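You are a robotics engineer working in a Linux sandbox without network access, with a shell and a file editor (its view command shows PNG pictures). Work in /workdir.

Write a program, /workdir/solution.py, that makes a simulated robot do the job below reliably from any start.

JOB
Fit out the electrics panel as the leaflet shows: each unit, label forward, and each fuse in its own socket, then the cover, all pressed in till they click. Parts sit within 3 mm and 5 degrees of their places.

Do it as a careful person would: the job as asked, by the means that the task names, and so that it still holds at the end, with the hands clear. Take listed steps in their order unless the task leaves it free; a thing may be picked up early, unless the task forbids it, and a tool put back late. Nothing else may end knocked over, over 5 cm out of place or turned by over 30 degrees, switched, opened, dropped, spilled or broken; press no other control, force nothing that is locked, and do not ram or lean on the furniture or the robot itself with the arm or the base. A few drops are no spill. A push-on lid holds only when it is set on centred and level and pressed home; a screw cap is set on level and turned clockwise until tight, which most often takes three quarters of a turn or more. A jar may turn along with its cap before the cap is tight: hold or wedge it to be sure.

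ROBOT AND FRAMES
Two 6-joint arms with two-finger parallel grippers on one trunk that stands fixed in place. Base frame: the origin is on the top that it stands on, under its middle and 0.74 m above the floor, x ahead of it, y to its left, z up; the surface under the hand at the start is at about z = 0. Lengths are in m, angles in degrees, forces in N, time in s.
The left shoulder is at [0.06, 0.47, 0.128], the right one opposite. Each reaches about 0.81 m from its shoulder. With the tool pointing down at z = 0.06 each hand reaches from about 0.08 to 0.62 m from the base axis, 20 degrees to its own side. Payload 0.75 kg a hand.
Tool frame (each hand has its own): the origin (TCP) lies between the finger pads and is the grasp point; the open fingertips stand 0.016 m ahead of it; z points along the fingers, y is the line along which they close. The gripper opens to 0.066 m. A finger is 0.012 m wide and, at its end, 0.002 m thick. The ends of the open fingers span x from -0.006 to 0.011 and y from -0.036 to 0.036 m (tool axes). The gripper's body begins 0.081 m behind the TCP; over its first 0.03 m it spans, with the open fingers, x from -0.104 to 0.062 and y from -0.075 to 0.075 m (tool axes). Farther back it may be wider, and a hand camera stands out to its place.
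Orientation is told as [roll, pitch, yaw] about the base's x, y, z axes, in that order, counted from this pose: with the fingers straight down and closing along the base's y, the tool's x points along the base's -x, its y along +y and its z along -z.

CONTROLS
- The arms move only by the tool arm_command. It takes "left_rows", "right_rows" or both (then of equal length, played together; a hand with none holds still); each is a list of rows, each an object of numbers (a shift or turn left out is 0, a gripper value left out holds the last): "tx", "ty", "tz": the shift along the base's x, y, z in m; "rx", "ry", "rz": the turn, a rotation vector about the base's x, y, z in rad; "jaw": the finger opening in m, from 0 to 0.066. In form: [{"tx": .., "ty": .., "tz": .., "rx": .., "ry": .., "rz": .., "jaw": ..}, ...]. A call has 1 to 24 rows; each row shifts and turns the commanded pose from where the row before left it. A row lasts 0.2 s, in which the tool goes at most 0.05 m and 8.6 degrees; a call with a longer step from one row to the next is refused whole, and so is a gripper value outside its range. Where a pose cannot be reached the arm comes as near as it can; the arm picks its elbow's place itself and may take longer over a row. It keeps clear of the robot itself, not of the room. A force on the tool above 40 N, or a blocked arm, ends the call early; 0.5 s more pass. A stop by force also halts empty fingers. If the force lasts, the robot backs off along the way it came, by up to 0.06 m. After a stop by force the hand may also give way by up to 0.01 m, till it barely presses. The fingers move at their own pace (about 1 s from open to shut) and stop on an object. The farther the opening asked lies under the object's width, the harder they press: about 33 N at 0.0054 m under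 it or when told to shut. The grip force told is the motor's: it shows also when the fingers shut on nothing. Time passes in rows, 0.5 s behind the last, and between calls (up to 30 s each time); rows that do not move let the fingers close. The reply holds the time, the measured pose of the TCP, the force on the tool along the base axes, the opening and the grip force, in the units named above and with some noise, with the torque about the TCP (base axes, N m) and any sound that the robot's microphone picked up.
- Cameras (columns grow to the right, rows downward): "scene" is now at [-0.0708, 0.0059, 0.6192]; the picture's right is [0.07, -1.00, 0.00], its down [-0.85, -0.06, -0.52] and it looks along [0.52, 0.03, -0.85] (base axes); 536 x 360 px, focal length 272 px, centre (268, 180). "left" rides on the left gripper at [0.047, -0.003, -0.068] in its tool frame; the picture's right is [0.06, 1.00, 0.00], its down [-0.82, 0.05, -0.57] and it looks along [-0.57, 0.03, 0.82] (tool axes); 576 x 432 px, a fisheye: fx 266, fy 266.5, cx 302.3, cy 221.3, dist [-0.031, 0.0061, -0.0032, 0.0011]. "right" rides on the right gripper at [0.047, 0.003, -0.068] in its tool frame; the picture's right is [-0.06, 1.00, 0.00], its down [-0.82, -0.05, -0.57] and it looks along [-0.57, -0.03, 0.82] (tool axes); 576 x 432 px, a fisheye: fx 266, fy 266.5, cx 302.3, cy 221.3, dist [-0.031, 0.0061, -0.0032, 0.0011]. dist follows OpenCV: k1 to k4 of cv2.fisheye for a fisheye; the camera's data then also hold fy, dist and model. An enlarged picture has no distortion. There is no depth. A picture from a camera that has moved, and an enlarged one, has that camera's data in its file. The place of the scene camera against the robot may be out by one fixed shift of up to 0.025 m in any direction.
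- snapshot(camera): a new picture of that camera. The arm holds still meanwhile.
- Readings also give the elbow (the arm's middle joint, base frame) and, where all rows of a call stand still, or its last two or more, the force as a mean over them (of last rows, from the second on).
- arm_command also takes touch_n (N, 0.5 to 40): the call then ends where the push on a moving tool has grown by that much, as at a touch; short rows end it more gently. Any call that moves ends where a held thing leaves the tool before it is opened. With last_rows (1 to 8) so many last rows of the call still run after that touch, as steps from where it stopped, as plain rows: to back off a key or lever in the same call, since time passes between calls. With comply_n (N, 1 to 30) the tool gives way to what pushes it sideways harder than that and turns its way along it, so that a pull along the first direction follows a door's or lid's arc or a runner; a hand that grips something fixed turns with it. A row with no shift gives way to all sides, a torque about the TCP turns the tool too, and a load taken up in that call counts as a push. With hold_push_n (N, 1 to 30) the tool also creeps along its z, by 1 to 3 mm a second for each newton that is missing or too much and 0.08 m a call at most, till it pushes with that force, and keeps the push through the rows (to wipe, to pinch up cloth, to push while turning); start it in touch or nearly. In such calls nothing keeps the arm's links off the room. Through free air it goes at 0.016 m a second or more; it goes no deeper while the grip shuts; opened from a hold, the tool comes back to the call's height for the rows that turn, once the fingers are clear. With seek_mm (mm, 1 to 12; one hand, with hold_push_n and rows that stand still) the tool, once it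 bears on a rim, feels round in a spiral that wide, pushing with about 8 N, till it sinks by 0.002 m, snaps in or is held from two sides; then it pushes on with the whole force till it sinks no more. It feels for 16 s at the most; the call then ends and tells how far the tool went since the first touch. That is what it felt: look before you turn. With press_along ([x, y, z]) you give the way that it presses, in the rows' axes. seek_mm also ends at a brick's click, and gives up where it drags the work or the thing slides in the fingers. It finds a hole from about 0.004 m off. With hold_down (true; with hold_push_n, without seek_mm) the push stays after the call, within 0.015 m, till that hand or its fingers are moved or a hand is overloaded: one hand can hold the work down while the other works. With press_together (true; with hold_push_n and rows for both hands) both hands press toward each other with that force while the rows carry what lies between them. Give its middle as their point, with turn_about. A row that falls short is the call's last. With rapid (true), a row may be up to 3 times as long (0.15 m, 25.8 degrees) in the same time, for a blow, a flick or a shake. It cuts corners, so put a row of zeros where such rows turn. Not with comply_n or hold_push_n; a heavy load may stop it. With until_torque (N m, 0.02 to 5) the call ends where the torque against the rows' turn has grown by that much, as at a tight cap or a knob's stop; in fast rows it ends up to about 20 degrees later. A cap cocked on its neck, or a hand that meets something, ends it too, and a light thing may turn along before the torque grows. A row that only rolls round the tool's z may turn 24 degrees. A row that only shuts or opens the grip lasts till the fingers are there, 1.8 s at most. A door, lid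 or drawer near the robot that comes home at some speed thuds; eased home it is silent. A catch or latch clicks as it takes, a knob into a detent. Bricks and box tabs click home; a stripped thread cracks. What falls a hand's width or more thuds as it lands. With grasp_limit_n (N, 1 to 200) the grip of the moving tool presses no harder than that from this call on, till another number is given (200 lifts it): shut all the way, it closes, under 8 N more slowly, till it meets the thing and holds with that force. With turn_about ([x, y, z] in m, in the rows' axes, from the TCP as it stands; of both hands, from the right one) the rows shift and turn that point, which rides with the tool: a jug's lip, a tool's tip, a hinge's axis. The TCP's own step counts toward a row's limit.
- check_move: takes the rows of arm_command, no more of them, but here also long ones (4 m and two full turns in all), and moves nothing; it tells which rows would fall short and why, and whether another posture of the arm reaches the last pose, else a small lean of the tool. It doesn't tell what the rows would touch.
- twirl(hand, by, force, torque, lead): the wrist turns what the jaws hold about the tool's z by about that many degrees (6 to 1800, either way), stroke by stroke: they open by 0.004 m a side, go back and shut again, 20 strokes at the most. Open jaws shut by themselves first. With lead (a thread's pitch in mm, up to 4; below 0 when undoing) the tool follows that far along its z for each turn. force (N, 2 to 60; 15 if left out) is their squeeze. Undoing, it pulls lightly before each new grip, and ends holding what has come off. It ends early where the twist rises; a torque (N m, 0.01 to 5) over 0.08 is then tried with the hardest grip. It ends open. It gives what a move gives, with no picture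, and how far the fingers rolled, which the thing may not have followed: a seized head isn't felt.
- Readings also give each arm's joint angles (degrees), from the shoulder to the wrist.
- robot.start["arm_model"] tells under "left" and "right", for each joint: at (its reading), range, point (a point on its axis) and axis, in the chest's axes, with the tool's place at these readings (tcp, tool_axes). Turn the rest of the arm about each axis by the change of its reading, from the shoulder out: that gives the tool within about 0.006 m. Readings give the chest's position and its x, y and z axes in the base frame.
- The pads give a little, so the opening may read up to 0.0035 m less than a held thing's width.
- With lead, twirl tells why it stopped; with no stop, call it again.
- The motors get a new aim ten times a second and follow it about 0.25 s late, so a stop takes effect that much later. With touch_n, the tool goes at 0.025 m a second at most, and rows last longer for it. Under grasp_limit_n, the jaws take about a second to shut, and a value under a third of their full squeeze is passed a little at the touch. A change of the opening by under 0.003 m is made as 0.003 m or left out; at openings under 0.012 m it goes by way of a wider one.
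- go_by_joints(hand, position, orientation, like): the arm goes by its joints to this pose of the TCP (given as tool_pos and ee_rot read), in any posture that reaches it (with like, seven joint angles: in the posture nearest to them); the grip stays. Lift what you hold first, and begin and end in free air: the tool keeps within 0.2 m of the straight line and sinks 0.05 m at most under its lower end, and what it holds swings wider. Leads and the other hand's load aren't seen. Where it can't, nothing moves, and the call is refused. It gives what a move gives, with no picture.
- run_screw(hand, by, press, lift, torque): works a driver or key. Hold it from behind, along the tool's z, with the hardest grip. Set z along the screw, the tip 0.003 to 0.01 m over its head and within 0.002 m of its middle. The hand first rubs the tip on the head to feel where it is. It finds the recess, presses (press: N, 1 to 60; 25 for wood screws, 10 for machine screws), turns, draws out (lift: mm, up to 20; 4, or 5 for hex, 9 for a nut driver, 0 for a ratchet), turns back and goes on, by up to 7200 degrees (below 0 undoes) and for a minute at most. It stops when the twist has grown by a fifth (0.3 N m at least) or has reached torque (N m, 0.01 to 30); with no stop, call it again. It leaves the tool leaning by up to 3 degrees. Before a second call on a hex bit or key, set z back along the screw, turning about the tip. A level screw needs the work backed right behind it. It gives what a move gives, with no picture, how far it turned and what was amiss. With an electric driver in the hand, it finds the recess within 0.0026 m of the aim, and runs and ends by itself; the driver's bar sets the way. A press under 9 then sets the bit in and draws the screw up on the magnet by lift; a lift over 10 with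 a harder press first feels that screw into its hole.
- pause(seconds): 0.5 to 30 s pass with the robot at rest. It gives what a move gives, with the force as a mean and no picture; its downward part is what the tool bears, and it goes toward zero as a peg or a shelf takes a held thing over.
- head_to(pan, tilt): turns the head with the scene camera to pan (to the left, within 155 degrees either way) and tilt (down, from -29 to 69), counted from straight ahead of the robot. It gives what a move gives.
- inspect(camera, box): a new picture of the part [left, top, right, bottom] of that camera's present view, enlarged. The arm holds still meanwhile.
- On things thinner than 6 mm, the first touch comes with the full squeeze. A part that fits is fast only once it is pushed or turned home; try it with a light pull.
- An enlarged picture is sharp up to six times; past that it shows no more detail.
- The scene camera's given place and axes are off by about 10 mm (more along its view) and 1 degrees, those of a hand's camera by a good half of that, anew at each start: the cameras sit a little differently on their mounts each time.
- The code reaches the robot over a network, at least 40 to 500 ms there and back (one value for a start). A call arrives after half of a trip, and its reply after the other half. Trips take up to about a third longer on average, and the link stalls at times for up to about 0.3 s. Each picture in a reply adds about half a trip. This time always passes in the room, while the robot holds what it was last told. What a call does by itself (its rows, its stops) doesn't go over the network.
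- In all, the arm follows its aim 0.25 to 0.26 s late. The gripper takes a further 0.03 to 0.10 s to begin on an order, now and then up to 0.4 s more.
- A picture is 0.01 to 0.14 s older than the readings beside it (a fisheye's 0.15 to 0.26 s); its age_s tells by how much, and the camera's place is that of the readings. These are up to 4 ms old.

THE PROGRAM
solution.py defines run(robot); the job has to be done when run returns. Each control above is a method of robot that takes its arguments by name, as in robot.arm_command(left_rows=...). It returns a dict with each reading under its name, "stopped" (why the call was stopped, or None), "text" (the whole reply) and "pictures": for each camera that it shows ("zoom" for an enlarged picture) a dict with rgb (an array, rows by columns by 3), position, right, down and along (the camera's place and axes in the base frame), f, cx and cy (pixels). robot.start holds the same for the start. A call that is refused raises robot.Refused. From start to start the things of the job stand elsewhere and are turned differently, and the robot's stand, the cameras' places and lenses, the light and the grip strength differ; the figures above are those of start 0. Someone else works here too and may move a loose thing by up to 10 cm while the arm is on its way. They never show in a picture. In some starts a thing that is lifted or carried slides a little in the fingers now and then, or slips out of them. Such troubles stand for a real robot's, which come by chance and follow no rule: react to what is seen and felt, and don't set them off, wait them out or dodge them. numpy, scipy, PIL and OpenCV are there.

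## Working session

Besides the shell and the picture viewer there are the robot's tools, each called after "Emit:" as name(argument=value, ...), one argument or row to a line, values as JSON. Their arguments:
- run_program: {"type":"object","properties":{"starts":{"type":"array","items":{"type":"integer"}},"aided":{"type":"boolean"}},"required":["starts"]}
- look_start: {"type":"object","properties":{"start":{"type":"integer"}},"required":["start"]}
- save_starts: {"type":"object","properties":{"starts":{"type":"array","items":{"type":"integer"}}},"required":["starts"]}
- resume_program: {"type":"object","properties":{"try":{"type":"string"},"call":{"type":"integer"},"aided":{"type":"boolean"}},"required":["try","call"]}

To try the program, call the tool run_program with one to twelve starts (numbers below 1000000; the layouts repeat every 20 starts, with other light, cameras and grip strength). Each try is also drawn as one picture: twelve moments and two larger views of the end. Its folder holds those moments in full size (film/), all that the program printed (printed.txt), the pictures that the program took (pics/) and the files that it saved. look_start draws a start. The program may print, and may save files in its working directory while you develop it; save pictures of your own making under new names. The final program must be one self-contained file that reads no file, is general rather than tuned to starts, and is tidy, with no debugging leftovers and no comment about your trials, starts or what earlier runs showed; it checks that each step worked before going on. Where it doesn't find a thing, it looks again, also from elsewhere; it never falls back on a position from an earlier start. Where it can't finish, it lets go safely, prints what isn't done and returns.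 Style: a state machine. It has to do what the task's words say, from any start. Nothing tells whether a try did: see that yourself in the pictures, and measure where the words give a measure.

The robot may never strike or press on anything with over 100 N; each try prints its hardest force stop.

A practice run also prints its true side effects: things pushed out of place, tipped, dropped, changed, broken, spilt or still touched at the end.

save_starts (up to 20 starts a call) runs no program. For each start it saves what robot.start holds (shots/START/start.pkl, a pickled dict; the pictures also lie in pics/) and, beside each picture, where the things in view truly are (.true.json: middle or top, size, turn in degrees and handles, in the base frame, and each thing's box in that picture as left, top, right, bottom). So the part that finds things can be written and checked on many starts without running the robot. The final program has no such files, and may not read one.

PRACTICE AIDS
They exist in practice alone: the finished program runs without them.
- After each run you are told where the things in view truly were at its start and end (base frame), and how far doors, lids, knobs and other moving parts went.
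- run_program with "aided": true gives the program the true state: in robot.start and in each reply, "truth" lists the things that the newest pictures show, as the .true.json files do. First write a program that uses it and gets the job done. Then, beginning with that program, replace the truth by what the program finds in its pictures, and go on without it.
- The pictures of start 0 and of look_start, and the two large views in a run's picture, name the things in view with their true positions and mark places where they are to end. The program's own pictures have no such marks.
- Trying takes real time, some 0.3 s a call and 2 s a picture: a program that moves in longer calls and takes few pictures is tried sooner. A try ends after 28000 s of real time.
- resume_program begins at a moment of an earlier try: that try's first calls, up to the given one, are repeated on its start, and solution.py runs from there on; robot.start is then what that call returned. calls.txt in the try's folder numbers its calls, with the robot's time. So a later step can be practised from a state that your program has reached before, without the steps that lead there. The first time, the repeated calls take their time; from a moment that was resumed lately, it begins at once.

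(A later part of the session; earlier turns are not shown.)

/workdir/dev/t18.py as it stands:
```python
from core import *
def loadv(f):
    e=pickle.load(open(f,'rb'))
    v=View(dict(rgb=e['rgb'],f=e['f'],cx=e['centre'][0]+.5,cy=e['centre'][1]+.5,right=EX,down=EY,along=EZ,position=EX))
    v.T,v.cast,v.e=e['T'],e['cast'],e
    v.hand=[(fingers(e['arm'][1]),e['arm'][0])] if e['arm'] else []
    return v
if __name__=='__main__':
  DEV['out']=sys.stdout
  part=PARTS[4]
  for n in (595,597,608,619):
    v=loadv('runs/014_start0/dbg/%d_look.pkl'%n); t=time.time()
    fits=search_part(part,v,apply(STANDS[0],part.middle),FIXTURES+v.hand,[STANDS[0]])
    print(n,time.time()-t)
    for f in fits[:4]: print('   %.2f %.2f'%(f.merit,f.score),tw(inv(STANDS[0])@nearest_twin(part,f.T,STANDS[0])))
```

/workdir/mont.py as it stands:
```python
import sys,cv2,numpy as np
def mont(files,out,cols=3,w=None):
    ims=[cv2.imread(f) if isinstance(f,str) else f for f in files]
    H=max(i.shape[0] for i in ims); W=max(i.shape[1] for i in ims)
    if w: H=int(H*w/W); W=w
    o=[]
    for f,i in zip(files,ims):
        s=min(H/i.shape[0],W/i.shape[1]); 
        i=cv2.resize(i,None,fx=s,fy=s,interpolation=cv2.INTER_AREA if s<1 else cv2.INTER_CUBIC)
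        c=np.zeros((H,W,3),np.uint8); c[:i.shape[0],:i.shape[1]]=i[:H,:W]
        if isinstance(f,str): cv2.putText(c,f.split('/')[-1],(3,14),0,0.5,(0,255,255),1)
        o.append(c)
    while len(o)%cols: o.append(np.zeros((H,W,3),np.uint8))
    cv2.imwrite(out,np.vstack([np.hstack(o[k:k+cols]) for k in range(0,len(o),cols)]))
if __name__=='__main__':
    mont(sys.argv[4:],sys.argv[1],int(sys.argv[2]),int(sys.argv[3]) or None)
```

```bash
cd /workdir; cat src/e_kinematics.py src/f_robot.py
```

```text
# ---------------------------------------------------------------- arm kinematics

JOINT_AXES = (2, 1, 1, 2, 1, 2)
JOINT_PLACES = ((0, 0, 0), (0, 0, 0), (0.06, 0, 0.3), (0, 0, 0.2), (0, 0, 0.1), (0, 0, 0.105))
FLANGE_TO_TCP, WRIST_TO_TCP, FOREARM = 0.0947, 0.1997, 0.3
UPPER_ARM, CRANK = np.hypot(0.06, 0.3), np.arctan2(0.06, 0.3)
# The working range keeps off the joint stops, the stretched elbow and the straight wrist.
JOINT_LOW = np.array([-120, -85, 30, -160, 18, -168]) * DEG
JOINT_HIGH = np.array([120, 66, 168, 160, 121, 168]) * DEG
DOWN = np.diag([-1.0, 1.0, -1.0])


def spin(axis, angles):
    """Poses that turn about the y (1) or z (2) axis by each of the angles."""
    i, j = (2, 0) if axis == 1 else (0, 1)
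    T = np.zeros(np.shape(angles) + (4, 4))
    T[..., axis, axis] = T[..., 3, 3] = 1
    T[..., i, i] = T[..., j, j] = np.cos(angles)
    T[..., j, i] = np.sin(angles)
    T[..., i, j] = -T[..., j, i]
    return T


class Chain:
    """The six joints of one arm, in the base frame. Works on single postures and on arrays of them."""

    def __init__(self, side):
        self.sign = -1 if side == "left" else 1
        self.signs = np.array([self.sign, 1, 1, self.sign, 1, self.sign])
        self.shoulder = np.array([0.06, -0.47 * self.sign, 0.128])

    def frames(self, q):
        T, frames = pose(None, self.shoulder), []
        for k in range(6):
            step = spin(JOINT_AXES[k], self.signs[k] * q[..., k])
            step[..., :3, 3] = JOINT_PLACES[k]
            T = T @ step
            frames.append(T)
        return frames

    def tool(self, q):
        return self.frames(q)[-1] @ shift(z=FLANGE_TO_TCP)

    def jacobian(self, q):
        frames = self.frames(q)
        tcp = apply(frames[-1], (0, 0, FLANGE_TO_TCP))
        axes = np.array([F[:3, a] * s for F, a, s in zip(frames, JOINT_AXES, self.signs)])
        return np.c_[np.cross(axes, tcp - np.array(frames)[:, :3, 3]), axes].T

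    def solve(self, T):
        """Joint angles with the elbow up and the wrist bent forward. Out of reach, the elbow is stretched."""
        wrist = T[..., :3, 3] - WRIST_TO_TCP * T[..., :3, 2] - self.shoulder
        heading, out = np.arctan2(wrist[..., 1], wrist[..., 0]), np.hypot(wrist[..., 0], wrist[..., 1])
        bend = np.arccos(np.clip(((wrist ** 2).sum(-1) - UPPER_ARM ** 2 - FOREARM ** 2) / (2 * UPPER_ARM * FOREARM), -1, 1))
        lean = np.arctan2(out, wrist[..., 2]) - np.arctan2(FOREARM * np.sin(bend), UPPER_ARM + FOREARM * np.cos(bend))
        R = spin(1, -lean - bend) @ spin(2, -heading) @ T
        return self.signs * np.stack([heading, lean - CRANK, bend + CRANK, np.arctan2(R[..., 1, 2], R[..., 0, 2]),
                                      np.arccos(np.clip(R[..., 2, 2], -1, 1)), np.arctan2(R[..., 2, 1], -R[..., 2, 0])], -1)


def leeway(q):
    """How far (degrees) a posture lies inside the working range."""
    return np.minimum(q - JOINT_LOW, JOINT_HIGH - q).min(-1) / DEG


def hand_pose(place, yaw=0.0, lean=(0.0, 0.0)):
    """A tool pose with the fingers down, turned by yaw and then leant about x and y (degrees)."""
    return pose(rot(np.r_[lean, 0] * DEG) @ rot(EZ * yaw * DEG) @ DOWN, place)


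def read_pose(reply, side):
    R = Rotation.from_euler("xyz", reply[side + "_ee_rot"], degrees=True).as_matrix() @ DOWN
    return pose(R, reply[side + "_tool_pos"])


# ---------------------------------------------------------------- the arms and cameras

OPEN = 0.066
# How far (degrees) a command has to lead each joint: for each N m of load, and to overcome its friction.
GIVE = np.array([0.3, 0.22, 0.11, 0.55, 0.4, 0.6])
FRICTION = np.array([0.17, 0.6, 0.2, 0.19, 0.27, 0.21])
FRICTION_BY_LOAD = np.array([0, 0.09, 0.09, 0.1, 0, 0])
MASSES = ((1, (0.02, 0, 0.2), 0.8), (2, (0, 0, 0.1), 0.32), (3, (0, 0, 0.05), 0.41), (4, (0, 0, 0.05), 0.12),
          (5, (-0.012, 0, 0), 0.6))
WIDE_BOX, FINGER_BOX = (122, 0, 482, 360), (152, 20, 452, 320)


class Trouble(Exception):
    """A step did not go as it should."""


class Arm:
    """One arm with its camera. Postures are joint angles as read; poses are true ones, in the world."""

    def __init__(self, rig, side):
        self.rig, self.side, self.chain = rig, side, Chain(side)
        self.lens = rig.robot.start["pictures"][side]
        self.told_mount = inv(read_pose(rig.robot.start, side)) @ View(self.lens).told
        self.mount, self.offsets = self.told_mount, np.zeros(6)
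        self.mount_prior = (self.told_mount, weights((3, 3, 7), 0.6))
        self.read(rig.robot.start)
        self.aim, self.aim_known, self.lead = self.chain.tool(self.q), False, 0
        self.part, self.held, self.engaged = None, None, False
        self.rest = self.chain.solve(hand_pose((0.2, -0.42 * self.chain.sign, 0.24), 20 * self.chain.sign))

    def read(self, reply):
        self.q = self.chain.solve(read_pose(reply, self.side))
        self.opening = reply[self.side + "_gripper_width"]
        self.force = np.array(reply[self.side + "_contact_force"])

    def tool(self, q=None):
        return self.rig.base @ self.chain.tool((self.q if q is None else q) + self.offsets)

    def posture(self, T):
        return self.chain.solve(inv(self.rig.base) @ T) - self.offsets

    def bodies(self, q=None, opening=None):
        """The fingers, the palm and the links."""
        q = self.q if q is None else q
        frames, T = self.chain.frames(q + self.offsets), self.tool(q)
        return ([(fingers(self.opening if opening is None else opening), T), (PALM, T)]
                + [(shape, self.rig.base @ frames[k]) for k, shape in LINKS.items()])

    def cargo(self, q=None):
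        return [(self.part.shape, self.tool(q) @ self.held)] if self.part else []

    def leads(self, q):
        """How far the motors' aims must lead a posture to bear the arm's weight, and to overcome friction."""
        frames, load = self.chain.frames(q), np.zeros(6)
        for link, centre, mass in MASSES:
            for j in range(link + 1):
                lever = apply(frames[link], centre) - frames[j][:3, 3]
                load[j] += 9.81 * mass * self.chain.signs[j] * (frames[j][:2, JOINT_AXES[j]] @ (-lever[1], lever[0]))
        return -DEG * GIVE * load, DEG * (FRICTION + FRICTION_BY_LOAD * np.abs(load))

    def command_for(self, q, heading):
        """The pose to command so that the soft joints, moving in these directions, come to this posture."""
        weight, friction = self.leads(q)
        return self.chain.tool(q + weight + heading * friction)

    def send(self, aims, jaw=None, **options):
        """Commands these poses one after the other."""
        rows = []
        for aim in aims:
            step = np.r_[aim[:3, 3] - self.aim[:3, 3], rotvec(aim[:3, :3] @ self.aim[:3, :3].T)]
            count = int(max(np.linalg.norm(step[:3]) / 0.048, np.linalg.norm(step[3:]) / 0.145)) + 1
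            rows += [dict(zip(("tx", "ty", "tz", "rx", "ry", "rz"), (step / count).tolist())) for _ in range(count)]
            self.aim = aim
        if jaw is not None:
            rows[0]["jaw"] = float(np.clip(jaw, 0, OPEN))
        for k in range(0, len(rows), 24):
            stopped = self.rig.call("arm_command", **{self.side + "_rows": rows[k:k + 24]}, **options)["stopped"]
            if stopped:
                self.forget_aim()
                raise Trouble(f"the {self.side} arm was stopped: {stopped}")

    def follow(self, postures, pace=1.0, jaw=None):
        """Goes through postures, straight in joint space, and leaves the motors slack at the last."""
        aims, start = [], self.q
        for goal in postures:
            probe = self.chain.tool(np.linspace(start, goal, 7))
            speed = np.max([gap(a, b) for a, b in zip(probe, probe[1:])], 0) * 6 / (0.036, 7.5)
            heading = np.clip((goal - start) / (0.08 * DEG), -1, 1)
            aims += [self.command_for(q, heading) for q in np.linspace(start, goal, int(speed.max() / pace) + 2)[1:]]
            start = goal
        self.send(aims + [aims[-1]] * 3 + [self.command_for(start, 0)], jaw)
        miss = (self.q - start) * (0.4 if self.aim_known else 1.0)
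        self.aim, self.aim_known, self.lead = self.command_for(start + miss, 0), True, 0

    def line(self, T, stride=0.03):
        """Postures on the straight way to a pose."""
        start = self.tool()
        distance, turned = gap(start, T)
        way = untwist(inv(start) @ T)
        return [self.posture(start @ twist(way * k)) for k in np.linspace(0, 1, int(max(distance / stride, turned / 10)) + 2)[1:]]

    def creep(self, point, goal, within=0.0011, stride=0.007):
        """Brings a point of the tool straight to a goal, unless it is held back. Gives what is left of the way."""
        start = apply(self.tool(), point)
        count, way = int(np.linalg.norm(goal - start) / stride) + 1, unit(goal - start)
        change = self.posture(shift(*(goal - start) / count) @ self.tool()) - self.q
        lead = 0.8 * np.sign(change) * (np.abs(change) > 0.04 * DEG)
        first, self.lead = self.chain.solve(self.aim) + (lead - self.lead) * self.leads(self.q)[1], lead
        self.send([self.chain.tool(first + k * change) for k in (0.5, 1)])
        for k in range(1, count + 7):
            miss = start + (goal - start) * min(k / count, 1) - apply(self.tool(), point)
            strain = (self.aim - self.command_for(self.q, lead))[:3, 3]
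            note("   creep", k - count, miss / MM, strain / MM)
            miss -= way * min(miss @ way, 0) * (k >= count)
            if (k >= count and np.abs(miss).max() < within) or np.linalg.norm(strain) > 0.01:
                break
            self.send([shift(*((goal - start) / count * (k < count) + 0.75 * miss) @ self.rig.base[:3, :3]) @ self.aim])
        return np.linalg.norm(goal - apply(self.tool(), point) if k < count else miss)

    def push(self, point):
        """Pushes a point of the tool straight down, harder and harder, till something clicks."""
        self.relax()
        start, level, down = self.tool(), self.q, -self.rig.base[2, :3]
        for _ in range(14):
            note("   push", (self.tool() - start)[:3, 3] / MM, self.force, gap(self.tool(), start)[1])
            if self.rig.clicked or self.force[2] > 31:
                break
            lever = self.chain.tool(self.q)[:3, :3] @ point
            harder = 3.2 * DEG * GIVE * (np.r_[down, np.cross(lever, down)] @ self.chain.jacobian(self.q))
            deeper = self.posture(shift(z=(self.tool() - start)[2, 3]) @ start)
            self.send([self.chain.tool(self.chain.solve(self.aim) + deeper - level + harder)])
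            level = deeper
        self.relax()

    def seek(self):
        """Feels round for a hole below what the hand holds, and presses it in."""
        rows = self.side + "_rows"
        reply = self.rig.call("arm_command", **{rows: [{}] * 2}, hold_push_n=22, seek_mm=4, press_along=[0, 0, -1])
        note("   sought", self.force, [l[:200] for l in reply["text"].split("\n") if "went" in l])
        if not reply["stopped"]:
            # A stop at a touch takes off the push that a fruitless search leaves behind.
            self.rig.call("arm_command", **{rows: [{"tz": -0.002}] * 8}, touch_n=2)
            note("   touched", self.force)
        self.forget_aim()

    def wipe(self, way):
        """Moves the tool by a level way while it bears lightly on what lies below."""
        step = way @ self.rig.base[:3, :3]
        self.send([shift(*step * k) @ self.aim for k in np.linspace(0, 1, 12)], hold_push_n=3, press_along=[0, 0, -1])
        self.forget_aim()

    def forget_aim(self):
        self.aim, self.aim_known, self.lead = self.command_for(self.q, 0), False, 0

    def relax(self):
        """Gently takes all push off the motors."""
        way = untwist(inv(self.aim) @ self.command_for(self.q, 0))
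        self.send([self.aim @ twist(way * k) for k in (0.3, 0.6, 0.85, 1)])
        self.lead = 0

    def set_jaw(self, opening):
        """Opens or shuts the fingers and waits till they are there."""
        self.send([self.aim] * 3, opening)
        for _ in range(4):
            before = self.opening
            if abs(before - opening) < 0.001:
                break
            self.send([self.aim])
            if abs(self.opening - before) < 0.0003:
                break

    def enlarge(self, box_px):
        view = View(self.rig.call("inspect", camera=self.side, box=[float(b) for b in box_px])["pictures"]["zoom"])
        view.T, view.arm, view.q = self.tool() @ self.mount, self, self.q
        return view

    def look_at(self, point, radius):
        """An enlarged picture of what lies within a radius round a point."""
        c = apply(inv(self.tool() @ self.mount), point)
        off_axis = np.arctan2(np.hypot(*c[:2]), c[2])
        bent = off_axis * (1 + np.polyval(np.r_[self.lens["dist"][::-1], 0], off_axis ** 2))
        centre = np.array([self.lens["cx"], self.lens["cy"]]) + self.lens["f"] * bent * unit(c[:2])
        size = np.array(self.lens["rgb"].shape[1::-1])
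        half = np.clip(self.lens["f"] * np.arctan(radius / np.linalg.norm(c)), 48, 180)
        centre = np.clip(centre, half, size - half)
        return self.enlarge(np.r_[centre - half, centre + half])


class Rig:
    """The robot, with what has been learnt of where its arms and cameras truly are."""

    def __init__(self, robot):
        self.robot, self.base, self.clicked = robot, np.eye(4), False
        self.arms = [Arm(self, "left"), Arm(self, "right")]
        self.sightings, self.base_prior, self.scene, self.scene_pose = [], None, None, None

    def call(self, name, **arguments):
        reply = getattr(self.robot, name)(**arguments)
        note_reply(name, arguments, reply)
        if "left_tool_pos" in reply:
            for sound in re.findall(r"\b(snap|click|pop)", " ".join(re.findall(r"heard:.*", reply["text"]))):
                self.clicked = sound != "pop"
            for arm in self.arms:
                arm.read(reply)
        return reply

    def other(self, arm):
        return self.arms[1 - self.arms.index(arm)]

    def bodies(self):
        return [body for arm in self.arms for body in arm.bodies()]

    def scene_view(self, points):
        """An enlarged picture from the scene camera that holds these points."""
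        self.scene.T = self.scene_pose
        pixels = self.scene.project(np.asarray(points)) + 0.5
        half = np.clip(((pixels.max(0) - pixels.min(0)) / self.scene.size).max(), 1 / 6, 1) * self.scene.size / 2
        centre = np.clip((pixels.max(0) + pixels.min(0)) / 2, half, self.scene.size - half)
        view = View(self.call("inspect", camera="scene", box=np.r_[centre - half, centre + half].tolist())["pictures"]["zoom"])
        view.T = self.scene_pose
        return view

    def find_station(self, tilt):
        """Places the scene camera, and with it the base, against the station. True if that is sure."""
        self.call("head_to", pan=0, tilt=tilt)
        height, width = self.robot.start["pictures"]["scene"]["rgb"].shape[:2]
        view = self.scene = View(self.call("inspect", camera="scene", box=[0, 0, width, height])["pictures"]["zoom"])
        candidates, fits = [], []
        for x, yaw in itertools.product((0.22, 0.28, 0.34, 0.4), range(-15, 16, 3)):
            view.T = inv(shift(x) @ turn(EZ, yaw)) @ view.told
            outline = Outline(view, STATION, HERE, (), 3)
            candidates += [(score, inv(swing(view, outline.pixels.mean(0), offset)) @ view.T)
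                           for score, offset in best_shifts(slide(view, outline, 40, 2), 2, 1)]
        for _, view.T in sorted(candidates, key=lambda c: -c[0])[:6]:
            fits.append(place_camera([view], (), weights(30, 5), (8, 5, 3, 2)))
        self.scene_pose = max(fits, key=lambda fit: fit.score).T
        fit = place_camera([self.scene_view(area(-0.15, 0.15, -0.31, 0.31))], (), weights(20, 3), (8, 4, 2))
        self.scene_pose = view.T = fit.T
        B = fit.T @ inv(view.told)
        middle = on_table(view.told[:3, 3], inv(B)[:3, 3])
        self.base = self.base_prior = spin(2, np.arctan2(B[1, 0] - B[0, 1], B[0, 0] + B[1, 1])) @ shift(*-middle)
        note("station", fit.score, tw(inv(self.base)))
        return fit.score > 0.55

    def measure_mount(self, arm):
        """Finds how a hand's camera sits on its mount from the look of the fingers at two openings."""
        backdrop = [(Shape([box(-2000, 2000, -2000, 2000, 300, 310, GREY, 0)]), HERE)]
        shots = []
        for opening in (0.03, OPEN):
            arm.set_jaw(opening)
            view = arm.enlarge(FINGER_BOX)
            view.T = arm.told_mount
            shots.append((view, fingers(arm.opening)))
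        A = adjoint(inv(arm.told_mount))
        vague = A.T @ weights((4, 4, 9), 0.6) @ A
        candidates = []
        for depth in np.arange(-18, 19, 6) * MM:
            start = shift(*depth * view.T[:3, 2])
            outline = Outline(view, shots[1][1], start, backdrop, 4)
            for _, offset in best_shifts(slide(view, outline, 44, 2), 2, 3):
                rays = view.rays([outline.pixels.mean(0), outline.pixels.mean(0) + offset])
                wide = fit_pose([view], shots[1][1], shift(*(rays[1] - rays[0]) * 0.085) @ start, backdrop, (HERE, vague), (14, 8, 4, 2))
                narrow = fit_pose([shots[0][0]], shots[0][1], wide.T, backdrop, (wide.T, vague + wide.info), (4, 2))
                candidates.append((wide.score + narrow.score, narrow.T, vague + wide.info + narrow.info))
        score, T, info = max(candidates, key=lambda c: c[0])
        note("fingers", arm.side, score, tw(T))
        arm.mount = inv(T) @ arm.told_mount
        A = adjoint(arm.mount)
        arm.mount_prior = (arm.mount, A.T @ np.linalg.inv(np.linalg.inv(info) + np.linalg.inv(weights(0.15, 0.08))) @ A)

    def sight(self, view, others):
        """Places a hand's view against the station and, if that is sure, calibrates the arms anew with it."""
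        fit = locate(view, others)
        note("sight", view.arm.side, fit.score, fit.count, tw(inv(view.T) @ fit.T))
        if fit.score < 0.52 or fit.count < 100:
            return False
        info = np.linalg.inv(np.linalg.inv(fit.info + weights(100, 50)) + np.linalg.inv(weights(0.3, 0.08)))
        self.sightings.append((view.arm, view.q, fit.T, np.linalg.cholesky(info).T))
        self.calibrate()
        return True

    def calibrate(self):
        """Finds the joint offsets, camera mounts and place of the base that agree best with all sightings."""
        scale = np.array([MM] * 3 + [DEG] * 3)

        def adopt(x):
            self.base = self.base_prior @ twist(x[24:] * scale)
            for arm, y in zip(self.arms, x[:24].reshape(2, 12)):
                arm.offsets, arm.mount = y[:6] * DEG, arm.mount_prior[0] @ twist(y[6:] * scale)

        def errors(x):
            adopt(x)
            rows = [root @ untwist(inv(T) @ arm.tool(q) @ arm.mount) for arm, q, T, root in self.sightings]
            rows = [row / (1 + row @ row / 30) ** 0.25 for row in rows]
            for arm, y in zip(self.arms, x[:24].reshape(2, 12)):
                rows += [y[:6] / (1, 1, 1, 3, 3, 3), np.linalg.cholesky(arm.mount_prior[1]).T @ (y[6:] * scale)]
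            return np.concatenate(rows + [x[24:] / (20, 20, 0.5, 0.05, 0.05, 1.5)])

        start = np.concatenate([np.r_[arm.offsets / DEG, untwist(inv(arm.mount_prior[0]) @ arm.mount) / scale] for arm in self.arms]
                               + [untwist(inv(self.base_prior) @ self.base) / scale])
        adopt(least_squares(errors, start, ftol=1e-4, max_nfev=12).x)
```

```bash
cd /workdir; cat src/g_paths.py src/h_holds.py; cat dev/core.py
```

```text
# ---------------------------------------------------------------- moving through the room

def room_for(bodies, obstacles, enough):
    """The gap between some bodies and the obstacles, but no more than enough."""
    for body in bodies:
        enough = clearance(body, obstacles, enough)
        if enough < 0:
            break
    return enough


def find_route(arm, goal, obstacles, margin):
    """Postures that lead an arm to a goal with a margin to the obstacles, or None."""
    def room_at(q, enough):
        return room_for(arm.bodies(q) + arm.cargo(q), obstacles, enough)

    ends = [(arm.tool(q), room_at(q, margin)) for q in (arm.q, goal)]
    nodes = [arm.q, goal]

    @functools.cache
    def passable(i, j):
        probe = arm.tool(np.linspace(nodes[i], nodes[j], 7))
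        count = int(6 * np.max([np.array(gap(a, b)) / (0.018, 7) for a, b in zip(probe, probe[1:])])) + 1
        for k in sorted(range(1, count + 1), key=lambda k: k * 0.618 % 1):
            q = nodes[i] + (nodes[j] - nodes[i]) * k / count
            needed = min([margin] + [room - 0.001 + 0.1 * gap(arm.tool(q), T)[0] for T, room in ends])
            if room_at(q, max(needed, 0)) < needed:
                return False
        return True

    def length(way):
        return sum(np.linalg.norm((nodes[a] - nodes[b]) * (3, 3, 2, 1, 1, 0.5)) for a, b in zip(way, way[1:]))

    if passable(0, 1):
        return [goal]
    random = np.random.default_rng(0)
    home = apply(arm.rig.base, (0.2, -0.25 * arm.chain.sign, 0.24))
    spots = [shift(z=dz) @ T for T, _ in ends for dz in (0.04, 0.1)]
    spots += [shift(*0.06 * unit(home - T[:3, 3])) @ T @ shift(z=-dz) for T, _ in ends for dz in (0, 0.05)]
    spots += [pose(arm.tool(arm.q + (goal - arm.q) * part)[:3, :3], home + random.normal(0, 0.06, 3))
              for part in np.linspace(0, 1, 11)]
    for T in spots:
        q = np.clip(arm.posture(T), JOINT_LOW, JOINT_HIGH)
        if room_at(q, margin) >= margin:
            nodes.append(q)
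    ways = [(0, *via, 1) for count in (1, 2, 3) for via in itertools.permutations(range(2, len(nodes)), count)]
    for way in sorted(ways, key=lambda way: length(way) + 0.3 * len(way)):
        if all(passable(a, b) for a, b in zip(way, way[1:])):
            return [nodes[k] for k in way[1:] for _ in range(2)][:-1]
    return None


# ---------------------------------------------------------------- choosing how to hold a part

CONTACT = np.array([3.5, 0, 12]) * MM
STANDOFF, HOVER = 0.055, 0.03
Hold = collections.namedtuple("Hold", "arm grip width")


def wide_enough(width):
    """The opening with which the fingers go round a part."""
    return min(width + 0.014, OPEN)


def just_free(width):
    """The opening with which the fingers pass a part where there is little room."""
    return np.clip(width + 0.007, 0.013, OPEN)


def gripping(opening, width):
    """Whether an opening is that of fingers shut on a part of this width."""
    return max(width - 0.005, 0.0008) < opening < width + 0.003


@functools.cache
def grips_of(part):
    """All grips on a part: the tool's poses in its frame, the widths between the fingers and how poor each is."""
    half = np.r_[part.half_size, np.ptp(part.heights) / 2]
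    centre, folds = EZ * part.heights.mean(), len(part.twins)
    slack = np.where(half > 0.003, half - np.minimum(0.0065, 0.75 * half), 0) * (1, not part.round, 1)
    steps = [np.linspace(-s, s, 2 * int(np.ceil(s / 0.011)) + 1) for s in slack]
    axes = [k for k in range(3 if part.clear else 2 if folds == 2 else 1) if half[k] < 0.03]
    grips = []
    for twin, k, sign, a in itertools.product(part.twins[:folds // 2], axes, (1, -1), np.arange(24) * 15 * DEG):
        i, j = (k + 1) % 3, (k + 2) % 3
        across, u, v = np.eye(3)[[k, i, j]]
        along = np.cos(a) * u + np.sin(a) * v
        R = np.c_[np.cross(sign * across, along), sign * across, along]
        for du, dv in itertools.product(steps[i], steps[j]):
            G = twin @ pose(R, centre + du * u + dv * v - R @ CONTACT)
            depth = CONTACT[2] - apply(inv(G), part.shape.corners)[:, 2].min()
            ahead = (du * u + dv * v) @ along
            poor = (du ** 2 + dv ** 2) / 0.02 ** 2 + max(ahead, 0) / 0.02 + 1.5 * (k == 2 or min(half[i], half[j]) < 0.003)
            if depth < 0.06:
                grips.append((G, 2 * half[k], poor))
    if part.keyed:
        # As a last resort, a unit that lies can be taken between its top and the end of its plug.
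        for sign, a in itertools.product((1, -1), np.arange(24) * 15 * DEG):
            along = np.array([np.cos(a), np.sin(a), 0])
            R = np.c_[np.cross(sign * EZ, along), sign * EZ, along]
            grips.append((pose(R, EZ * part.heights[1] / 2 - R @ CONTACT), part.heights[1], 5.0))
    if part.stands:
        # A fuse that lies flat is taken by its ends, with the fingertips just clear of the ground.
        for sign, face, a, z in itertools.product((1, -1), (EY, -EY), np.arange(-3, 4) * 15 * DEG, (0.0085, 0.013, 0.016)):
            along, depth = np.cos(a) * face + np.sin(a) * EZ, 0.004 * np.cos(a) + 0.005 * abs(np.sin(a)) - 0.0005
            R = np.c_[np.cross(sign * EX, along), sign * EX, along]
            grips.append((pose(R, z * EZ - depth * face - R @ CONTACT), 2 * half[0], 1.5 + abs(a)))
    return [np.array(column) for column in zip(*grips)]


def hand_balls(grips, widths):
    """Balls that stand in for the hand at each of these grips: their centres and radii."""
    finger = [(2, side * 0.7 * r, z, r, side) for side in (1, -1) for z, r in ((13, 5), (4, 7), (-9, 11), (-28, 17), (-56, 25))]
    palm = [(0, 45, -97, 35, 0), (0, -45, -97, 35, 0), (0, 0, -125, 48, 0), (43, 0, -76, 30, 0), (-86, 0, -117, 40, 0)]
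    balls = np.array(finger + palm)
    centres = balls[:, :3] * MM + (widths[:, None] / 2 + 0.003)[..., None] * balls[:, 4:] * EY
    return centres @ grips[:, :3, :3].transpose(0, 2, 1) + grips[:, None, :3, 3], balls[:, 3] * MM


def handover_costs(grips, widths, sides, givers, takers):
    """For each giver and taker among the holds, how awkward it is to have both hands on the part."""
    (a, radii), (b, _) = (hand_balls(grips[some], widths[some]) for some in (givers, takers))
    room = np.full((len(givers), len(takers)), np.inf)
    for i, j in itertools.product(range(len(radii)), repeat=2):
        room = np.minimum(room, cdist(a[:, i], b[:, j]) - radii[i] - radii[j])
    apart = np.arccos(np.clip(grips[givers, :3, 2] @ grips[takers, :3, 2].T, -1, 1)) / DEG
    costs = 2 + (np.maximum(0.007 - room, 0) / 0.005) ** 2 + ((apart - 100) / 50) ** 2
    return np.where((room > -0.002) & (sides[givers, None] != sides[takers]), costs, np.inf)


def finger_cost(giver, taker):
    """The cost of how near a taker's fingers come to a giver's while they close on the part."""
    room = min(clearance((fingers(opening), taker.grip), [(fingers(giver.width), giver.grip)], 0.0045)
               for opening in (taker.width, wide_enough(taker.width)))
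    return ((0.0045 - room) / 0.0015) ** 2 if room > 0.0005 else np.inf


def reach_costs(arm, poses, comfort):
    """How near an arm comes to the ends of its range on the way through these tool poses."""
    least = np.min([leeway(arm.posture(T)) for T in poses], 0)
    return np.where(least > 1, (1.5 * np.maximum(1 - least / comfort, 0)) ** 2, np.inf)


def lean_costs(T, usual, most):
    lean = np.arccos(np.clip(-T[:, 2, 2], -1, 1)) / DEG
    return np.where(lean < most, (lean / usual) ** 2, np.inf)


def crowding(arm, T, openings, obstacles):
    """The cost of how near a hand comes to the obstacles at a pose and on its way there."""
    way = [T, T @ shift(z=-0.025)]
    room = room_for([(fingers(opening), P) for opening in openings for P in way], obstacles, 0.006)
    if room > 0.001:
        room = room_for([body for P in way for body in arm.bodies(arm.posture(P))[1:]], obstacles, room + 0.008) - 0.008
    return ((0.006 - room) / 0.0035) ** 2 if room > 0.001 else np.inf


def top_of(part, T):
    """The point on a resting part that lies straight over the middle of its body."""
    above = apply(T, EZ * part.heights.mean()) + EZ
    return above - EZ * trace([(part.shape, T)], above, -EZ[None])[0]


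def ways_out(part, T, obstacles):
    """Level shifts of a resting part. First come those that take it with little hindrance to where there is room."""
    ways = spin(2, np.arange(12) * 30 * DEG)[:, :3, 0]
    foot = np.r_[apply(T, part.middle)[:2], apply(T, part.shape.corners)[:, 2].min() + 0.004]
    around = np.vstack([foot + ways * (part.radius + margin) for margin in (0.005, 0.02, 0.04)])

    def hindrance(way):
        blocked = -min(clearance((part.shape, shift(*way * k + 0.002 * EZ) @ T), obstacles, 0) for k in np.linspace(0.15, 1, 6))
        crowded = np.min([shape.distance(apply(inv(P), around + way)) for shape, P in obstacles], 0) < 0
        return blocked / 0.005 + crowded.mean() + 2 * abs(foot[0] + way[0] + 0.05)

    return sorted([*0.035 * ways, *0.07 * ways], key=hindrance)


@functools.cache
def air():
    """Poses of all turns at some places in the free air in front of the panel."""
    places = itertools.product((-0.15, -0.11), (-0.07, 0, 0.07), (0.13, 0.18, 0.24))
    return np.array([pose(R, place) for place in places for R in Rotation.random(1500, 0).as_matrix()])


def pose_in_air(part, holds, obstacles, costs=0.0):
    """A pose of a part in free air that suits all these holds at once, or None."""
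    poses = air() @ shift(*-part.middle)
    costs = costs + poses[:, 2, 3] / 0.15
    for arm, grip, _ in holds:
        T = poses @ grip
        costs = costs + reach_costs(arm, [T, T @ shift(z=-STANDOFF)][:len(holds)], 25) + np.abs(arm.posture(T) - arm.q).mean(1)
        costs[T[:, 2, 3] - 0.13 * T[:, 2, 2] < 0.1] = np.inf
    for k in np.argsort(costs)[:min(50, np.isfinite(costs).sum())]:
        arms = [arm.bodies(arm.posture(poses[k] @ grip), wide_enough(width)) for arm, grip, width in holds]
        if all(room_for(bodies, obstacles, 0.025) >= 0.025 for bodies in arms) and (
                len(arms) == 1 or all(room_for(a[1:], b, 0.008) >= 0.008 for a, b in (arms, arms[::-1]))):
            return poses[k]
    return None


def plan_holds(rig, part, place, present, obstacles, failed):
    """The best series of holds that takes a part to its seat, from a place or from a present hold, with its cost."""
    grips, widths, poor = (np.concatenate([column, column]) for column in grips_of(part))
    sides = np.repeat([0, 1], len(grips) // 2)
    for arm, grip, _ in failed:
        same = (sides == rig.arms.index(arm)) & ((grips[:, :3, :3] * grip[:3, :3]).sum((1, 2)) > 2.7)
        poor = poor + 1.5 * same
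    if present:
        grips, widths, poor = np.r_[grips, [present.grip]], np.r_[widths, present.width], np.r_[poor, 0]
        sides = np.r_[sides, rig.arms.index(present.arm)]
    first, last = np.full((2, len(grips)), np.inf)
    for side, arm in enumerate(rig.arms):
        mine = sides == side
        T = part.seat @ grips[mine]
        last[mine] = lean_costs(T, 25, 50) + reach_costs(arm, [T, shift(z=part.travel + HOVER) @ T], 15)
        if not present:
            T = place @ grips[mine]
            first[mine] = lean_costs(T, 40, 65) + reach_costs(arm, [T, T @ shift(z=-STANDOFF), shift(z=0.04) @ T], 10)
    if present:
        first[-1] = 0
    starts, ends = (np.argsort(cost + poor)[:min(600, np.isfinite(cost).sum())] for cost in (first, last))
    middles = np.argsort(poor, kind="stable")[:600]
    if not len(starts) or not len(ends):
        return np.inf, []
    one, to_middle, from_middle = (handover_costs(grips, widths, sides, *pair)
                                   for pair in ((starts, ends), (starts, middles), (middles, ends)))
    tried = set()

    def hold(n):
        return Hold(rig.arms[sides[n]], grips[n], widths[n])

    def similar(nodes, n):
        return (sides[nodes] == sides[n]) & ((grips[nodes, :3, :3] * grips[n, :3, :3]).sum((1, 2)) > 2.99)

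    def fresh(*check):
        return check not in tried and not tried.add(check)

    for _ in range(1500):
        begin, end = (first + poor)[starts], (last + poor)[ends]
        direct, single = first + last + poor, begin[:, None] + one + end
        i, j = np.unravel_index(single.argmin(), single.shape)
        options = [(direct.min(), [direct.argmin()], []), (single[i, j], [starts[i], ends[j]], [(one, starts, ends)])]
        if min(direct.min(), single[i, j]) > 8:
            into, out = begin[:, None] + to_middle, from_middle + end
            double = into.min(0) + poor[middles] + out.min(1)
            m = double.argmin()
            options.append((double[m], [starts[into[:, m].argmin()], middles[m], ends[out[m].argmin()]],
                            [(to_middle, starts, middles), (from_middle, middles, ends)]))
        cost, nodes, links = min(options, key=lambda option: option[0])
        a, z = nodes[0], nodes[-1]
        if not np.isfinite(cost):
            break
        if not present and fresh("pick", a):
            first[a] += min(crowding(hold(a).arm, place @ grips[a], (widths[a], opening(widths[a])), obstacles) + extra
                            for opening, extra in ((wide_enough, 0), (just_free, 1.5))) - 0.3
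        elif fresh("fit", z):
            last[z] += min(crowding(hold(z).arm, shift(z=short * part.travel) @ part.seat @ grips[z], [just_free(widths[z])], obstacles)
                           + 4 * short for short in (0, 0.45)) - 0.3
        else:
            for (costs, givers, takers), m, n in zip(links, nodes, nodes[1:]):
                if fresh("touch", m, n):
                    costs[np.ix_(givers == m, takers == n)] += finger_cost(hold(m), hold(n)) - 0.2
                    break
                if fresh("meet", m, n) and pose_in_air(part, [hold(m), hold(n)], obstacles) is None:
                    costs[np.ix_(similar(givers, m), similar(takers, n))] = np.inf
                    break
            else:
                note("plan", part.name, cost, len(tried), first[a], last[z], poor[nodes], [(hold(n).arm.side, grips[n][:3, 2], grips[n][:3, 1], apply(grips[n], CONTACT) / MM) for n in nodes])
                return cost, [hold(n) for n in nodes]
    return np.inf, []
import glob as _g, pickle, sys, os, time
for _f in sorted(_g.glob('/workdir/src/*.py')):
    exec(compile(open(_f).read(),_f,'exec'))
np.set_printoptions(precision=2,suppress=True,linewidth=250)
sys.path.insert(0,'/workdir')
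from mont import mont
def draw(view,bodies,others=(),scale=1.0,spacing=3,crop=None,see=False,gain=1.0):
    im=np.clip(view.rgb[:,:,::-1]*gain,0,255).astype(np.uint8)
    im=cv2.resize(im,None,fx=scale,fy=scale,interpolation=cv2.INTER_CUBIC)
    for k,(s,T) in enumerate(bodies):
        o=Outline(view,s,T,[b for j,b in enumerate(bodies) if j!=k]+list(others),spacing,see and k==0)
        for p in o.pixels:
            cv2.circle(im,tuple(int(x) for x in np.round(((p+0.5)*scale-0.5)*16)),10,[(0,255,0),(255,0,255),(0,255,255),(255,255,0),(0,0,255)][k%5],-1,cv2.LINE_AA,4)
    if crop is not None:
        c=view.project(crop[0])*scale; h=crop[1]
        im=cv2.getRectSubPix(im,(2*h,2*h),(float(round(c[0]))+.5,float(round(c[1]))+.5))
    return im
def tw(T):
    x=untwist(T); return np.r_[x[:3]/MM,x[3:]/DEG]
DEV=dict(n=0,t=0,truth={},x=None,log='log.txt',out=None,pics=True)
def _fmt(x):
    if isinstance(x,(float,np.floating)): return '%.2f'%x
    if isinstance(x,np.ndarray): return '['+' '.join('%.2f'%v if abs(v)<10 else '%.0f'%v for v in x.ravel())+']'
    if isinstance(x,(list,tuple)): return '('+' '.join(_fmt(v) for v in x)+')'
    return str(x)
def note(*a):
    print('%3d'%DEV['n'],*[_fmt(x) for x in a],file=DEV['out'] or open(DEV['log'],'a'))
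def note_reply(name,args,reply):
    DEV['n']+=1; DEV['t']=reply.get('time_s',DEV['t'])
    for t in reply.get('truth',()) or ():
        DEV['truth'][t['name']]=dict(t,n=DEV['n'])
        if t['name']=='electrics panel' and DEV['x'] is None: DEV['x']=min((0.2445,0.2945,0.3445),key=lambda x:abs(x-t['centre'][0]))
    odd=[l[:150] for l in reply.get('text','').split('\n') if l.startswith(('heard','stopped')) or ' short' in l or 'itself' in l]
    if odd: note('   TEXT',' | '.join(odd))
def note_truth(part,T,tag=''):
    t=DEV['truth'].get(part.name)
    if t and DEV['x'] and t['n']>=DEV['n']-1:
        c=np.array(t['centre'])-(DEV['x'],0,0)
        note('   truth',tag,part.name,'est-true',(apply(T,part.middle)-c)/MM,'tilt %.1f/%d'%(angle(T[:3,2],EZ),t['tilt']),'yaw %.1f/%d'%(np.degrees(np.arctan2(T[1,0],T[0,0])),t['yaw']),'true-seat',(c-apply(part.seat,part.middle))/MM)
def note_view(tag,view,bodies,others=(),see=False):
    if not DEV['pics']: return
    os.makedirs('dbg',exist_ok=True)
    im=draw(view,bodies,others,see=see,gain=1.25,spacing=7); cv2.putText(im,'%d %s'%(DEV['n'],tag),(3,18),0,.7,(0,255,255),2)
    cv2.imwrite('dbg/%03d_%s.jpg'%(DEV['n'],tag.replace(' ','_')),im)
    pickle.dump(dict(rgb=view.rgb.astype(np.uint8),f=view.f,centre=view.centre,T=view.T,cast=view.cast,poses=[T for _,T in bodies],arm=(view.arm.tool(),view.arm.opening,view.arm.mount) if view.arm else None,truth=DEV['truth'],x=DEV['x']),open('dbg/%03d_%s.pkl'%(DEV['n'],tag.replace(' ','_')),'wb'))
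def note_scene(rig,p):
    if not DEV['pics']: return
    v=rig.scene_view([p]); note_view('scene',v,[])

def _table():
    t={'part%d'%k:p for k,p in enumerate(PARTS)}
    t.update({'shape%d'%k:s for k,s in enumerate([b[0] for b in FIXTURES]+[LEAFLET]+TRUNK)}); return t
def note_state(job,state):
    note('=====',state.name,job.part and job.part.name,DEV['t'],'real %d'%(time.time()-DEV.setdefault('t0',time.time())))
    if DEV['out']: return
    os.makedirs('ckpt',exist_ok=True)
    ids={id(v):k for k,v in _table().items()}; ids[id(job.rig.robot)]='robot'
    [v and v.maps.clear() for v in (job.rig.scene,job.overview,job.before)]
    class P(pickle.Pickler):
        def persistent_id(s,o): return ids.get(id(o))
    sc=job.rig.scene
    if sc: sc.rgb=sc.smooth=None
    lens=[a.lens for a in job.rig.arms]
    for a in job.rig.arms: a.lens=dict(a.lens,rgb=np.zeros(a.lens['rgb'].shape[:2]+(0,)))
    with open('ckpt/%03d.pkl'%DEV['n'],'wb') as f: P(f).dump((job,state.name,{k:DEV[k] for k in ('n','x','truth')}))
def load_job(path,robot):
    t=dict(_table(),robot=robot)
    class U(pickle.Unpickler):
        def persistent_load(s,k): return t[k]
    job,state,d=U(open(path,"rb")).load(); DEV.update(d); [job.__dict__.setdefault(k,None) for k in ("overview","before","home")]; return job,State[state]
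def _get(s):
    d=dict(s.__dict__,smooth=None,maps={})
    if d['rgb'] is not None: d['rgb']=cv2.imencode('.jpg',np.clip(d['rgb'],0,255).astype(np.uint8),[1,97])[1]
    return d
def _set(s,d):
    s.__dict__.update(d)
    if s.rgb is not None: s.rgb=cv2.imdecode(s.rgb,1).astype(np.float32); s.smooth=cv2.GaussianBlur(s.rgb,(0,0),0.7)
View.__getstate__,View.__setstate__=_get,_set
```

```bash
cd /workdir; cat dev/t50.py; diff <(cat tmp/src_031/*.py) <(cat src/*.py) | head -150
```

```text
from t18 import *
import io
DEV['out']=io.StringIO(); View.change=None
part=PARTS[7]; ims=[]
for d,ck,ns in (('035_start304',427,(419,420,421,424,440,441)),('033_start302',558,(558,))):
    job,_=load_job('runs/%s/ckpt/%d.pkl'%(d,ck),None); job.places.pop(part,None)
    ch=difference(job.overview,job.before,job.rig.bodies())
    for n in ns:
        v=loadv('runs/%s/dbg/%d_zoom.pkl'%(d,n)); v.change=ch; known=job.known(v,part)
        t=v.e['truth']['fuse cover']; c=np.array(t['centre'])-(v.e['x'],0,0)
        p=c if n in(419,440,558) else apply(v.e['poses'][0],part.middle)
        eye=v.T[:3,3]; p=eye+(p-eye)*(eye[2]-0.02)/(eye[2]-p[2])
        fits=search_part(part,v,p,known)
        print(n,[('%.2f %.2f'%(f.merit,f.score),(apply(f.T,part.middle)-c)/MM,round(angle(f.T[:3,2],EZ))) for f in fits[:2]],t['tilt'])
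        patch=patch_for(part,v,p,known)
        cv2.imwrite('tmp/c%d.png'%n,np.vstack([draw(patch,[(part.shape,fits[0].T)],known,see=True,spacing=5),np.dstack([patch.colours[0]*255]*3).astype(np.uint8)])); ims.append('tmp/c%d.png'%n)
os.system('python mont.py tmp/m.png 7 220 '+' '.join(ims))
job,_=load_job('runs/035_start304/ckpt/427.pkl',None); job.places.pop(part,None); ch=difference(job.overview,job.before,job.rig.bodies())
v=loadv('runs/035_start304/dbg/419_zoom.pkl'); v.change=ch; known=job.known(v,part); t=v.e['truth']['fuse cover']; c=np.array(t['centre'])-(v.e['x'],0,0)
patch=patch_for(part,v,c,known); F=[]
for R in Rotation.random(150,1).as_matrix():
    T=pose(R,c)@shift(*-part.middle); f=refine(part,T,patch,known,False); F.append(f)
F.sort(key=lambda f:-f.merit); ims=[]
for k,f in enumerate(F[:6]):
    g=refine(part,f.T,patch,known)
    print('%.2f %.2f'%(f.merit,f.score),(apply(f.T,part.middle)-c)/MM,round(angle(f.T[:3,2],EZ)),'resting %.2f'%g.merit,(apply(g.T,part.middle)-c)/MM)
    cv2.imwrite('tmp/d%d.png'%k,draw(patch,[(part.shape,f.T)],known,see=True,spacing=5,gain=1.5)); ims.append('tmp/d%d.png'%k)
os.system('python mont.py tmp/m.png 6 250 '+' '.join(ims))
259a260
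> WALL = (Shape([box(385, 450, -900, 900, -40, 700, BLACK, 0)]), HERE)
388c389
<         self.maps, self.cast, self.arm = {}, np.zeros(3), None
---
>         self.maps, self.cast, self.arm, self.change = {}, np.zeros(3), None, None
645c646
<         # Seen through the clear cover, wood and table are a little less red.
---
>         # Seen through the clear cover, wood and table are a little less red. Other things merely look changed.
647a649,650
>         if view.change:
>             tint = np.clip(view.change.sample(view.change.project(view.T[:3, 3] + view.rays(pixel_grid(view)))) / 0.1 - 0.5, 0, 1)
671c674
<     patch.smooth, patch.cast = cv2.GaussianBlur(patch.rgb, (0, 0), 0.6), view.cast
---
>     patch.smooth, patch.cast, patch.change = cv2.GaussianBlur(patch.rgb, (0, 0), 0.6), view.cast, view.change
778c781,787
< def set_down(part, T, eye):
---
> def firm(bodies):
>     """Those of some bodies that a part may lie on: the station and the units in their seats."""
>     seats = [HERE] + [part.seat for part in PARTS if part.keyed]
>     return [(shape, T) for shape, T in bodies if any(np.array_equal(T, seat) for seat in seats)]
> 
> 
> def set_down(part, T, eye, supports):
783c792
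<         sunk = -clearance((part.shape, T), FIXTURES[1:], 0)
---
>         sunk = -clearance((part.shape, T), supports, 0)
821c830
<         T = set_down(part, T, eye) if resting and last else T
---
>         T = set_down(part, T, eye, firm(known[1:])) if resting and last else T
864c873
<     return sorted(fits, key=lambda fit: -fit.merit - favour * any(alike(part, fit.T, T, 0.01, 12) for T in guesses))
---
>     return sorted(fits, key=lambda fit: -fit.merit - favour * any(alike(part, fit.T, T, 0.01, 30 if part.clear else 12) for T in guesses))
888a898,901
> def at_station(point):
>     return -0.32 < point[0] < 0.27 and abs(point[1]) < 0.46
> 
> 
893c906
<         if -0.32 < place[0] < 0.26 and abs(place[1]) < 0.46 and all(np.linalg.norm(place - other) > 0.5 * part.radius for other in chosen):
---
>         if at_station(place) and all(np.linalg.norm(place - other) > 0.5 * part.radius for other in chosen):
913,914c926,927
< def changes(part, view, before, arms):
<     """Places where something has changed since an earlier view of the same scene, the arms apart."""
---
> def difference(view, before, arms):
>     """A view whose picture tells how much the scene has changed since an earlier view of the same kind, the arms apart."""
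916d928
<     change = np.linalg.norm(change - np.median(change, (0, 1)), axis=2)
918c930,937
<     return strongest(part, peaks(part, view, free * np.clip(change - 0.05, 0, 0.3)))
---
>     view = copy.copy(view)
>     view.smooth = free * np.linalg.norm(change - np.median(change, (0, 1)), axis=2)
>     return view
> 
> 
> def changes(part, change):
>     """The places where a difference is greatest."""
>     return strongest(part, peaks(part, change, np.clip(change.smooth - 0.05, 0, 0.3)))
1037c1056
<     slides += [turn(EY, a) for a in (-30, -14, 14, 30) if thorough or not small]
---
>     slides += [turn(EY, a) for a in (-30, -14, 14, 30) if thorough or not small] + [turn(EX, a) for a in (-14, 14) if part.clear]
1711c1730
<         self.overview, self.before = None, None
---
>         self.overview, self.before, self.change = None, None, None
1805a1825
>         view.change = self.change if part is self.part and not arm else None
1809c1829,1830
<         fit.merit -= 0.25 * self.doubts(part, apply(fit.T, part.middle))
---
>         middle = apply(fit.T, part.middle)
>         fit.merit = fit.merit - 0.25 * self.doubts(part, middle) if at_station(middle) else 0
1837a1859
>         self.change = self.before and difference(overview, self.before, self.rig.bodies())
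1853,1854c1875,1876
<                 if part is self.part and self.before:
<                     spots[1:1] = changes(part, overview, self.before, self.rig.bodies())[:3]
---
>                 if part is self.part and self.change:
>                     spots[1:1] = changes(part, self.change)[:3]
1955c1977
<             self.places[part] = shift(z=-clearance((part.shape, self.places[part]), FIXTURES, 0)) @ self.places[part]
---
>             self.places[part] = shift(z=-clearance((part.shape, self.places[part]), firm(self.things(part)), 0)) @ self.places[part]
2032c2054
<         self.room = FIXTURES + [(LEAFLET, find_leaflet(rig.scene))] + [(shape, rig.base) for shape in TRUNK]
---
>         self.room = FIXTURES + [WALL, (LEAFLET, find_leaflet(rig.scene))] + [(shape, rig.base) for shape in TRUNK]
2153,2154c2175,2177
<         def height():
<             return apply(arm.tool(), foot)[2] - seat[2, 3]
---
>         def entered(share):
>             x, y, z = apply(arm.tool(), arm.held[:3, 3]) - seat[:3, 3]
>             return z < share * part.travel and np.hypot(x, y) < 0.005
2159c2182,2184
<         if part.stands or arm.creep(foot, apply(seat, EZ * (part.travel - 0.004))) > 0.002:
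---
>         if not part.stands and arm.creep(foot, apply(seat, EZ * (part.travel - 0.004))) < 0.002:
>             arm.push(foot)
>         if not self.rig.clicked:
2161c2186
<         if not self.rig.clicked and height() < part.travel - 0.001:
---
>         if not self.rig.clicked and entered(0.87):
2166,2167c2191,2196
<         aside = np.linalg.norm((apply(arm.tool(), foot) - seat[:3, 3])[:2])
<         if not self.rig.clicked and (height() > 0.6 * part.travel or aside > 0.005):
---
>         if not self.rig.clicked and entered(0.6):
>             # The part may as well have slid up between the fingers.
>             self.measure_hold(arm)
>             seat = self.sight_seat(arm)
>             note("   seen in?", tw(inv(seat) @ arm.tool() @ arm.held))
>         if not self.rig.clicked and not entered(0.6):
```

```bash
cd /workdir; grep -vE "creep|push " runs/033_start302/log.txt | cut -c1-200 | head -50
```

```text
556 ===== FIND fuse cover 0 real 0
557 overview fuse cover (0.60)
558 zoom fuse cover 0.98 [-16 -36 64]
558    truth  fuse cover est-true [1.61 -0.47 1.98] tilt 0.9/9 yaw 0.4/-90 true-seat [4.50 0.00 5.00]
558 ===== PICK fuse cover 0 real 3
558 plan fuse cover 3.24 244 2.54 0.42 [0.28] ((right [0.00 0.26 -0.97] [1.00 0.00 0.00] [0.00 -9.00 18]))
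558 plan fuse cover 5.84 220 1.89 0.63 [3.32] ((right [0.00 -0.00 -1.00] [-1.00 0.00 0.00] [0.00 36 18]))
560 look right 0.68 0.62 [-1.01 -0.06 -3.08 -0.02 1.96 -0.22]
560    truth  fuse cover est-true [1.06 -0.53 -0.89] tilt 1.1/9 yaw 0.2/-90 true-seat [4.50 0.00 5.00]
562 look right 0.65 0.59 [1.00 0.22 0.81 -0.05 -2.37 0.12]
562    truth  fuse cover est-true [1.58 -0.30 -0.10] tilt 1.3/9 yaw 0.3/-90 true-seat [4.50 0.00 5.00]
572 grasp right 33.90 33.00 [0.44 -0.85 -0.04 -0.22 0.35 -0.31]
573 ===== INSPECT fuse cover 974.70 real 33
574    slid? (0.62 0.61 0.50 0.60 0.61 0.60 0.33 0.34 0.45 0.25 0.39 0.42)
574 hold right 0.54 0.62 725.80 33.50 [-0.29 0.50 0.72 1.38 -0.22 0.32]
574    truth  fuse cover est-true [1.11 -0.17 -0.02] tilt 0.1/7 yaw 0.5/-89 true-seat [5.50 1.00 50]
574 plan fuse cover 0.15 1 0.00 0.15 [0.00] ((right [0.03 0.27 -0.96] [1.00 0.00 0.03] [-0.26 -8.38 18]))
574 plan fuse cover 4.77 23 0.00 0.63 [0.00 0.20 0.28] ((right [-0.03 -0.27 -0.96] [-1.00 -0.00 0.03] [0.26 8.38 18]) (left [0.00 1.00 0.00] [-1.00 0.00 0.00] [0.00 -9.00 12]) (right [0.00 -0.00 -1.00
574 ===== INSERT fuse cover 974.70 real 36
576    slid? (0.54 0.54 0.37 0.52 0.53 0.53 0.45 0.49 0.21 0.21 0.36 0.53)
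576 hold right 0.47 0.54 730.20 33.50 [-0.27 0.26 0.10 1.23 0.48 0.24]
576    truth  fuse cover est-true [1.13 -0.08 0.31] tilt 1.3/8 yaw 0.1/-90 true-seat [-1.50 -1.00 36]
577 seat 0.82 512.20 [-0.45 -0.04 -0.23 0.06 0.04 0.03]
577 align [-0.21 -0.93 37 0.27 1.25 0.10]
579    slid? (0.59 0.59 0.49 0.53 0.60 0.59 0.34 0.32 0.30 0.24 0.31 0.56)
579 hold right 0.57 0.60 728.50 33.50 [0.00 -0.22 0.29 -1.02 0.11 -0.20]
579    truth  fuse cover est-true [0.96 0.02 -0.25] tilt 0.9/6 yaw -0.1/-90 true-seat [-1.50 0.00 17]
580 seat 0.81 478.50 [-0.55 -0.20 -0.17 0.02 0.08 0.02]
580 align [0.18 0.24 17 0.09 -1.00 -0.08]
592    TEXT heard: snap
593    in? True [0.45 0.32 0.36 0.67 -1.40 0.16]
594    truth  fuse cover est-true [0.12 -0.02 0.19] tilt 1.5/0 yaw 0.2/-90 true-seat [-0.50 0.00 0.00]
596 ===== CHECK fuse cover 999.70 real 65
598 check fuse cover 0.73 457.60 [-0.13 0.04 0.04 0.01 -0.31 0.20]
598    truth  fuse cover est-true [0.30 0.04 0.04] tilt 0.3/0 yaw 0.2/-90 true-seat [-0.50 0.00 0.00]
598 ===== CHOOSE fuse cover 1004.60 real 68
598 ===== FINISH fuse cover 1004.60 real 68
```

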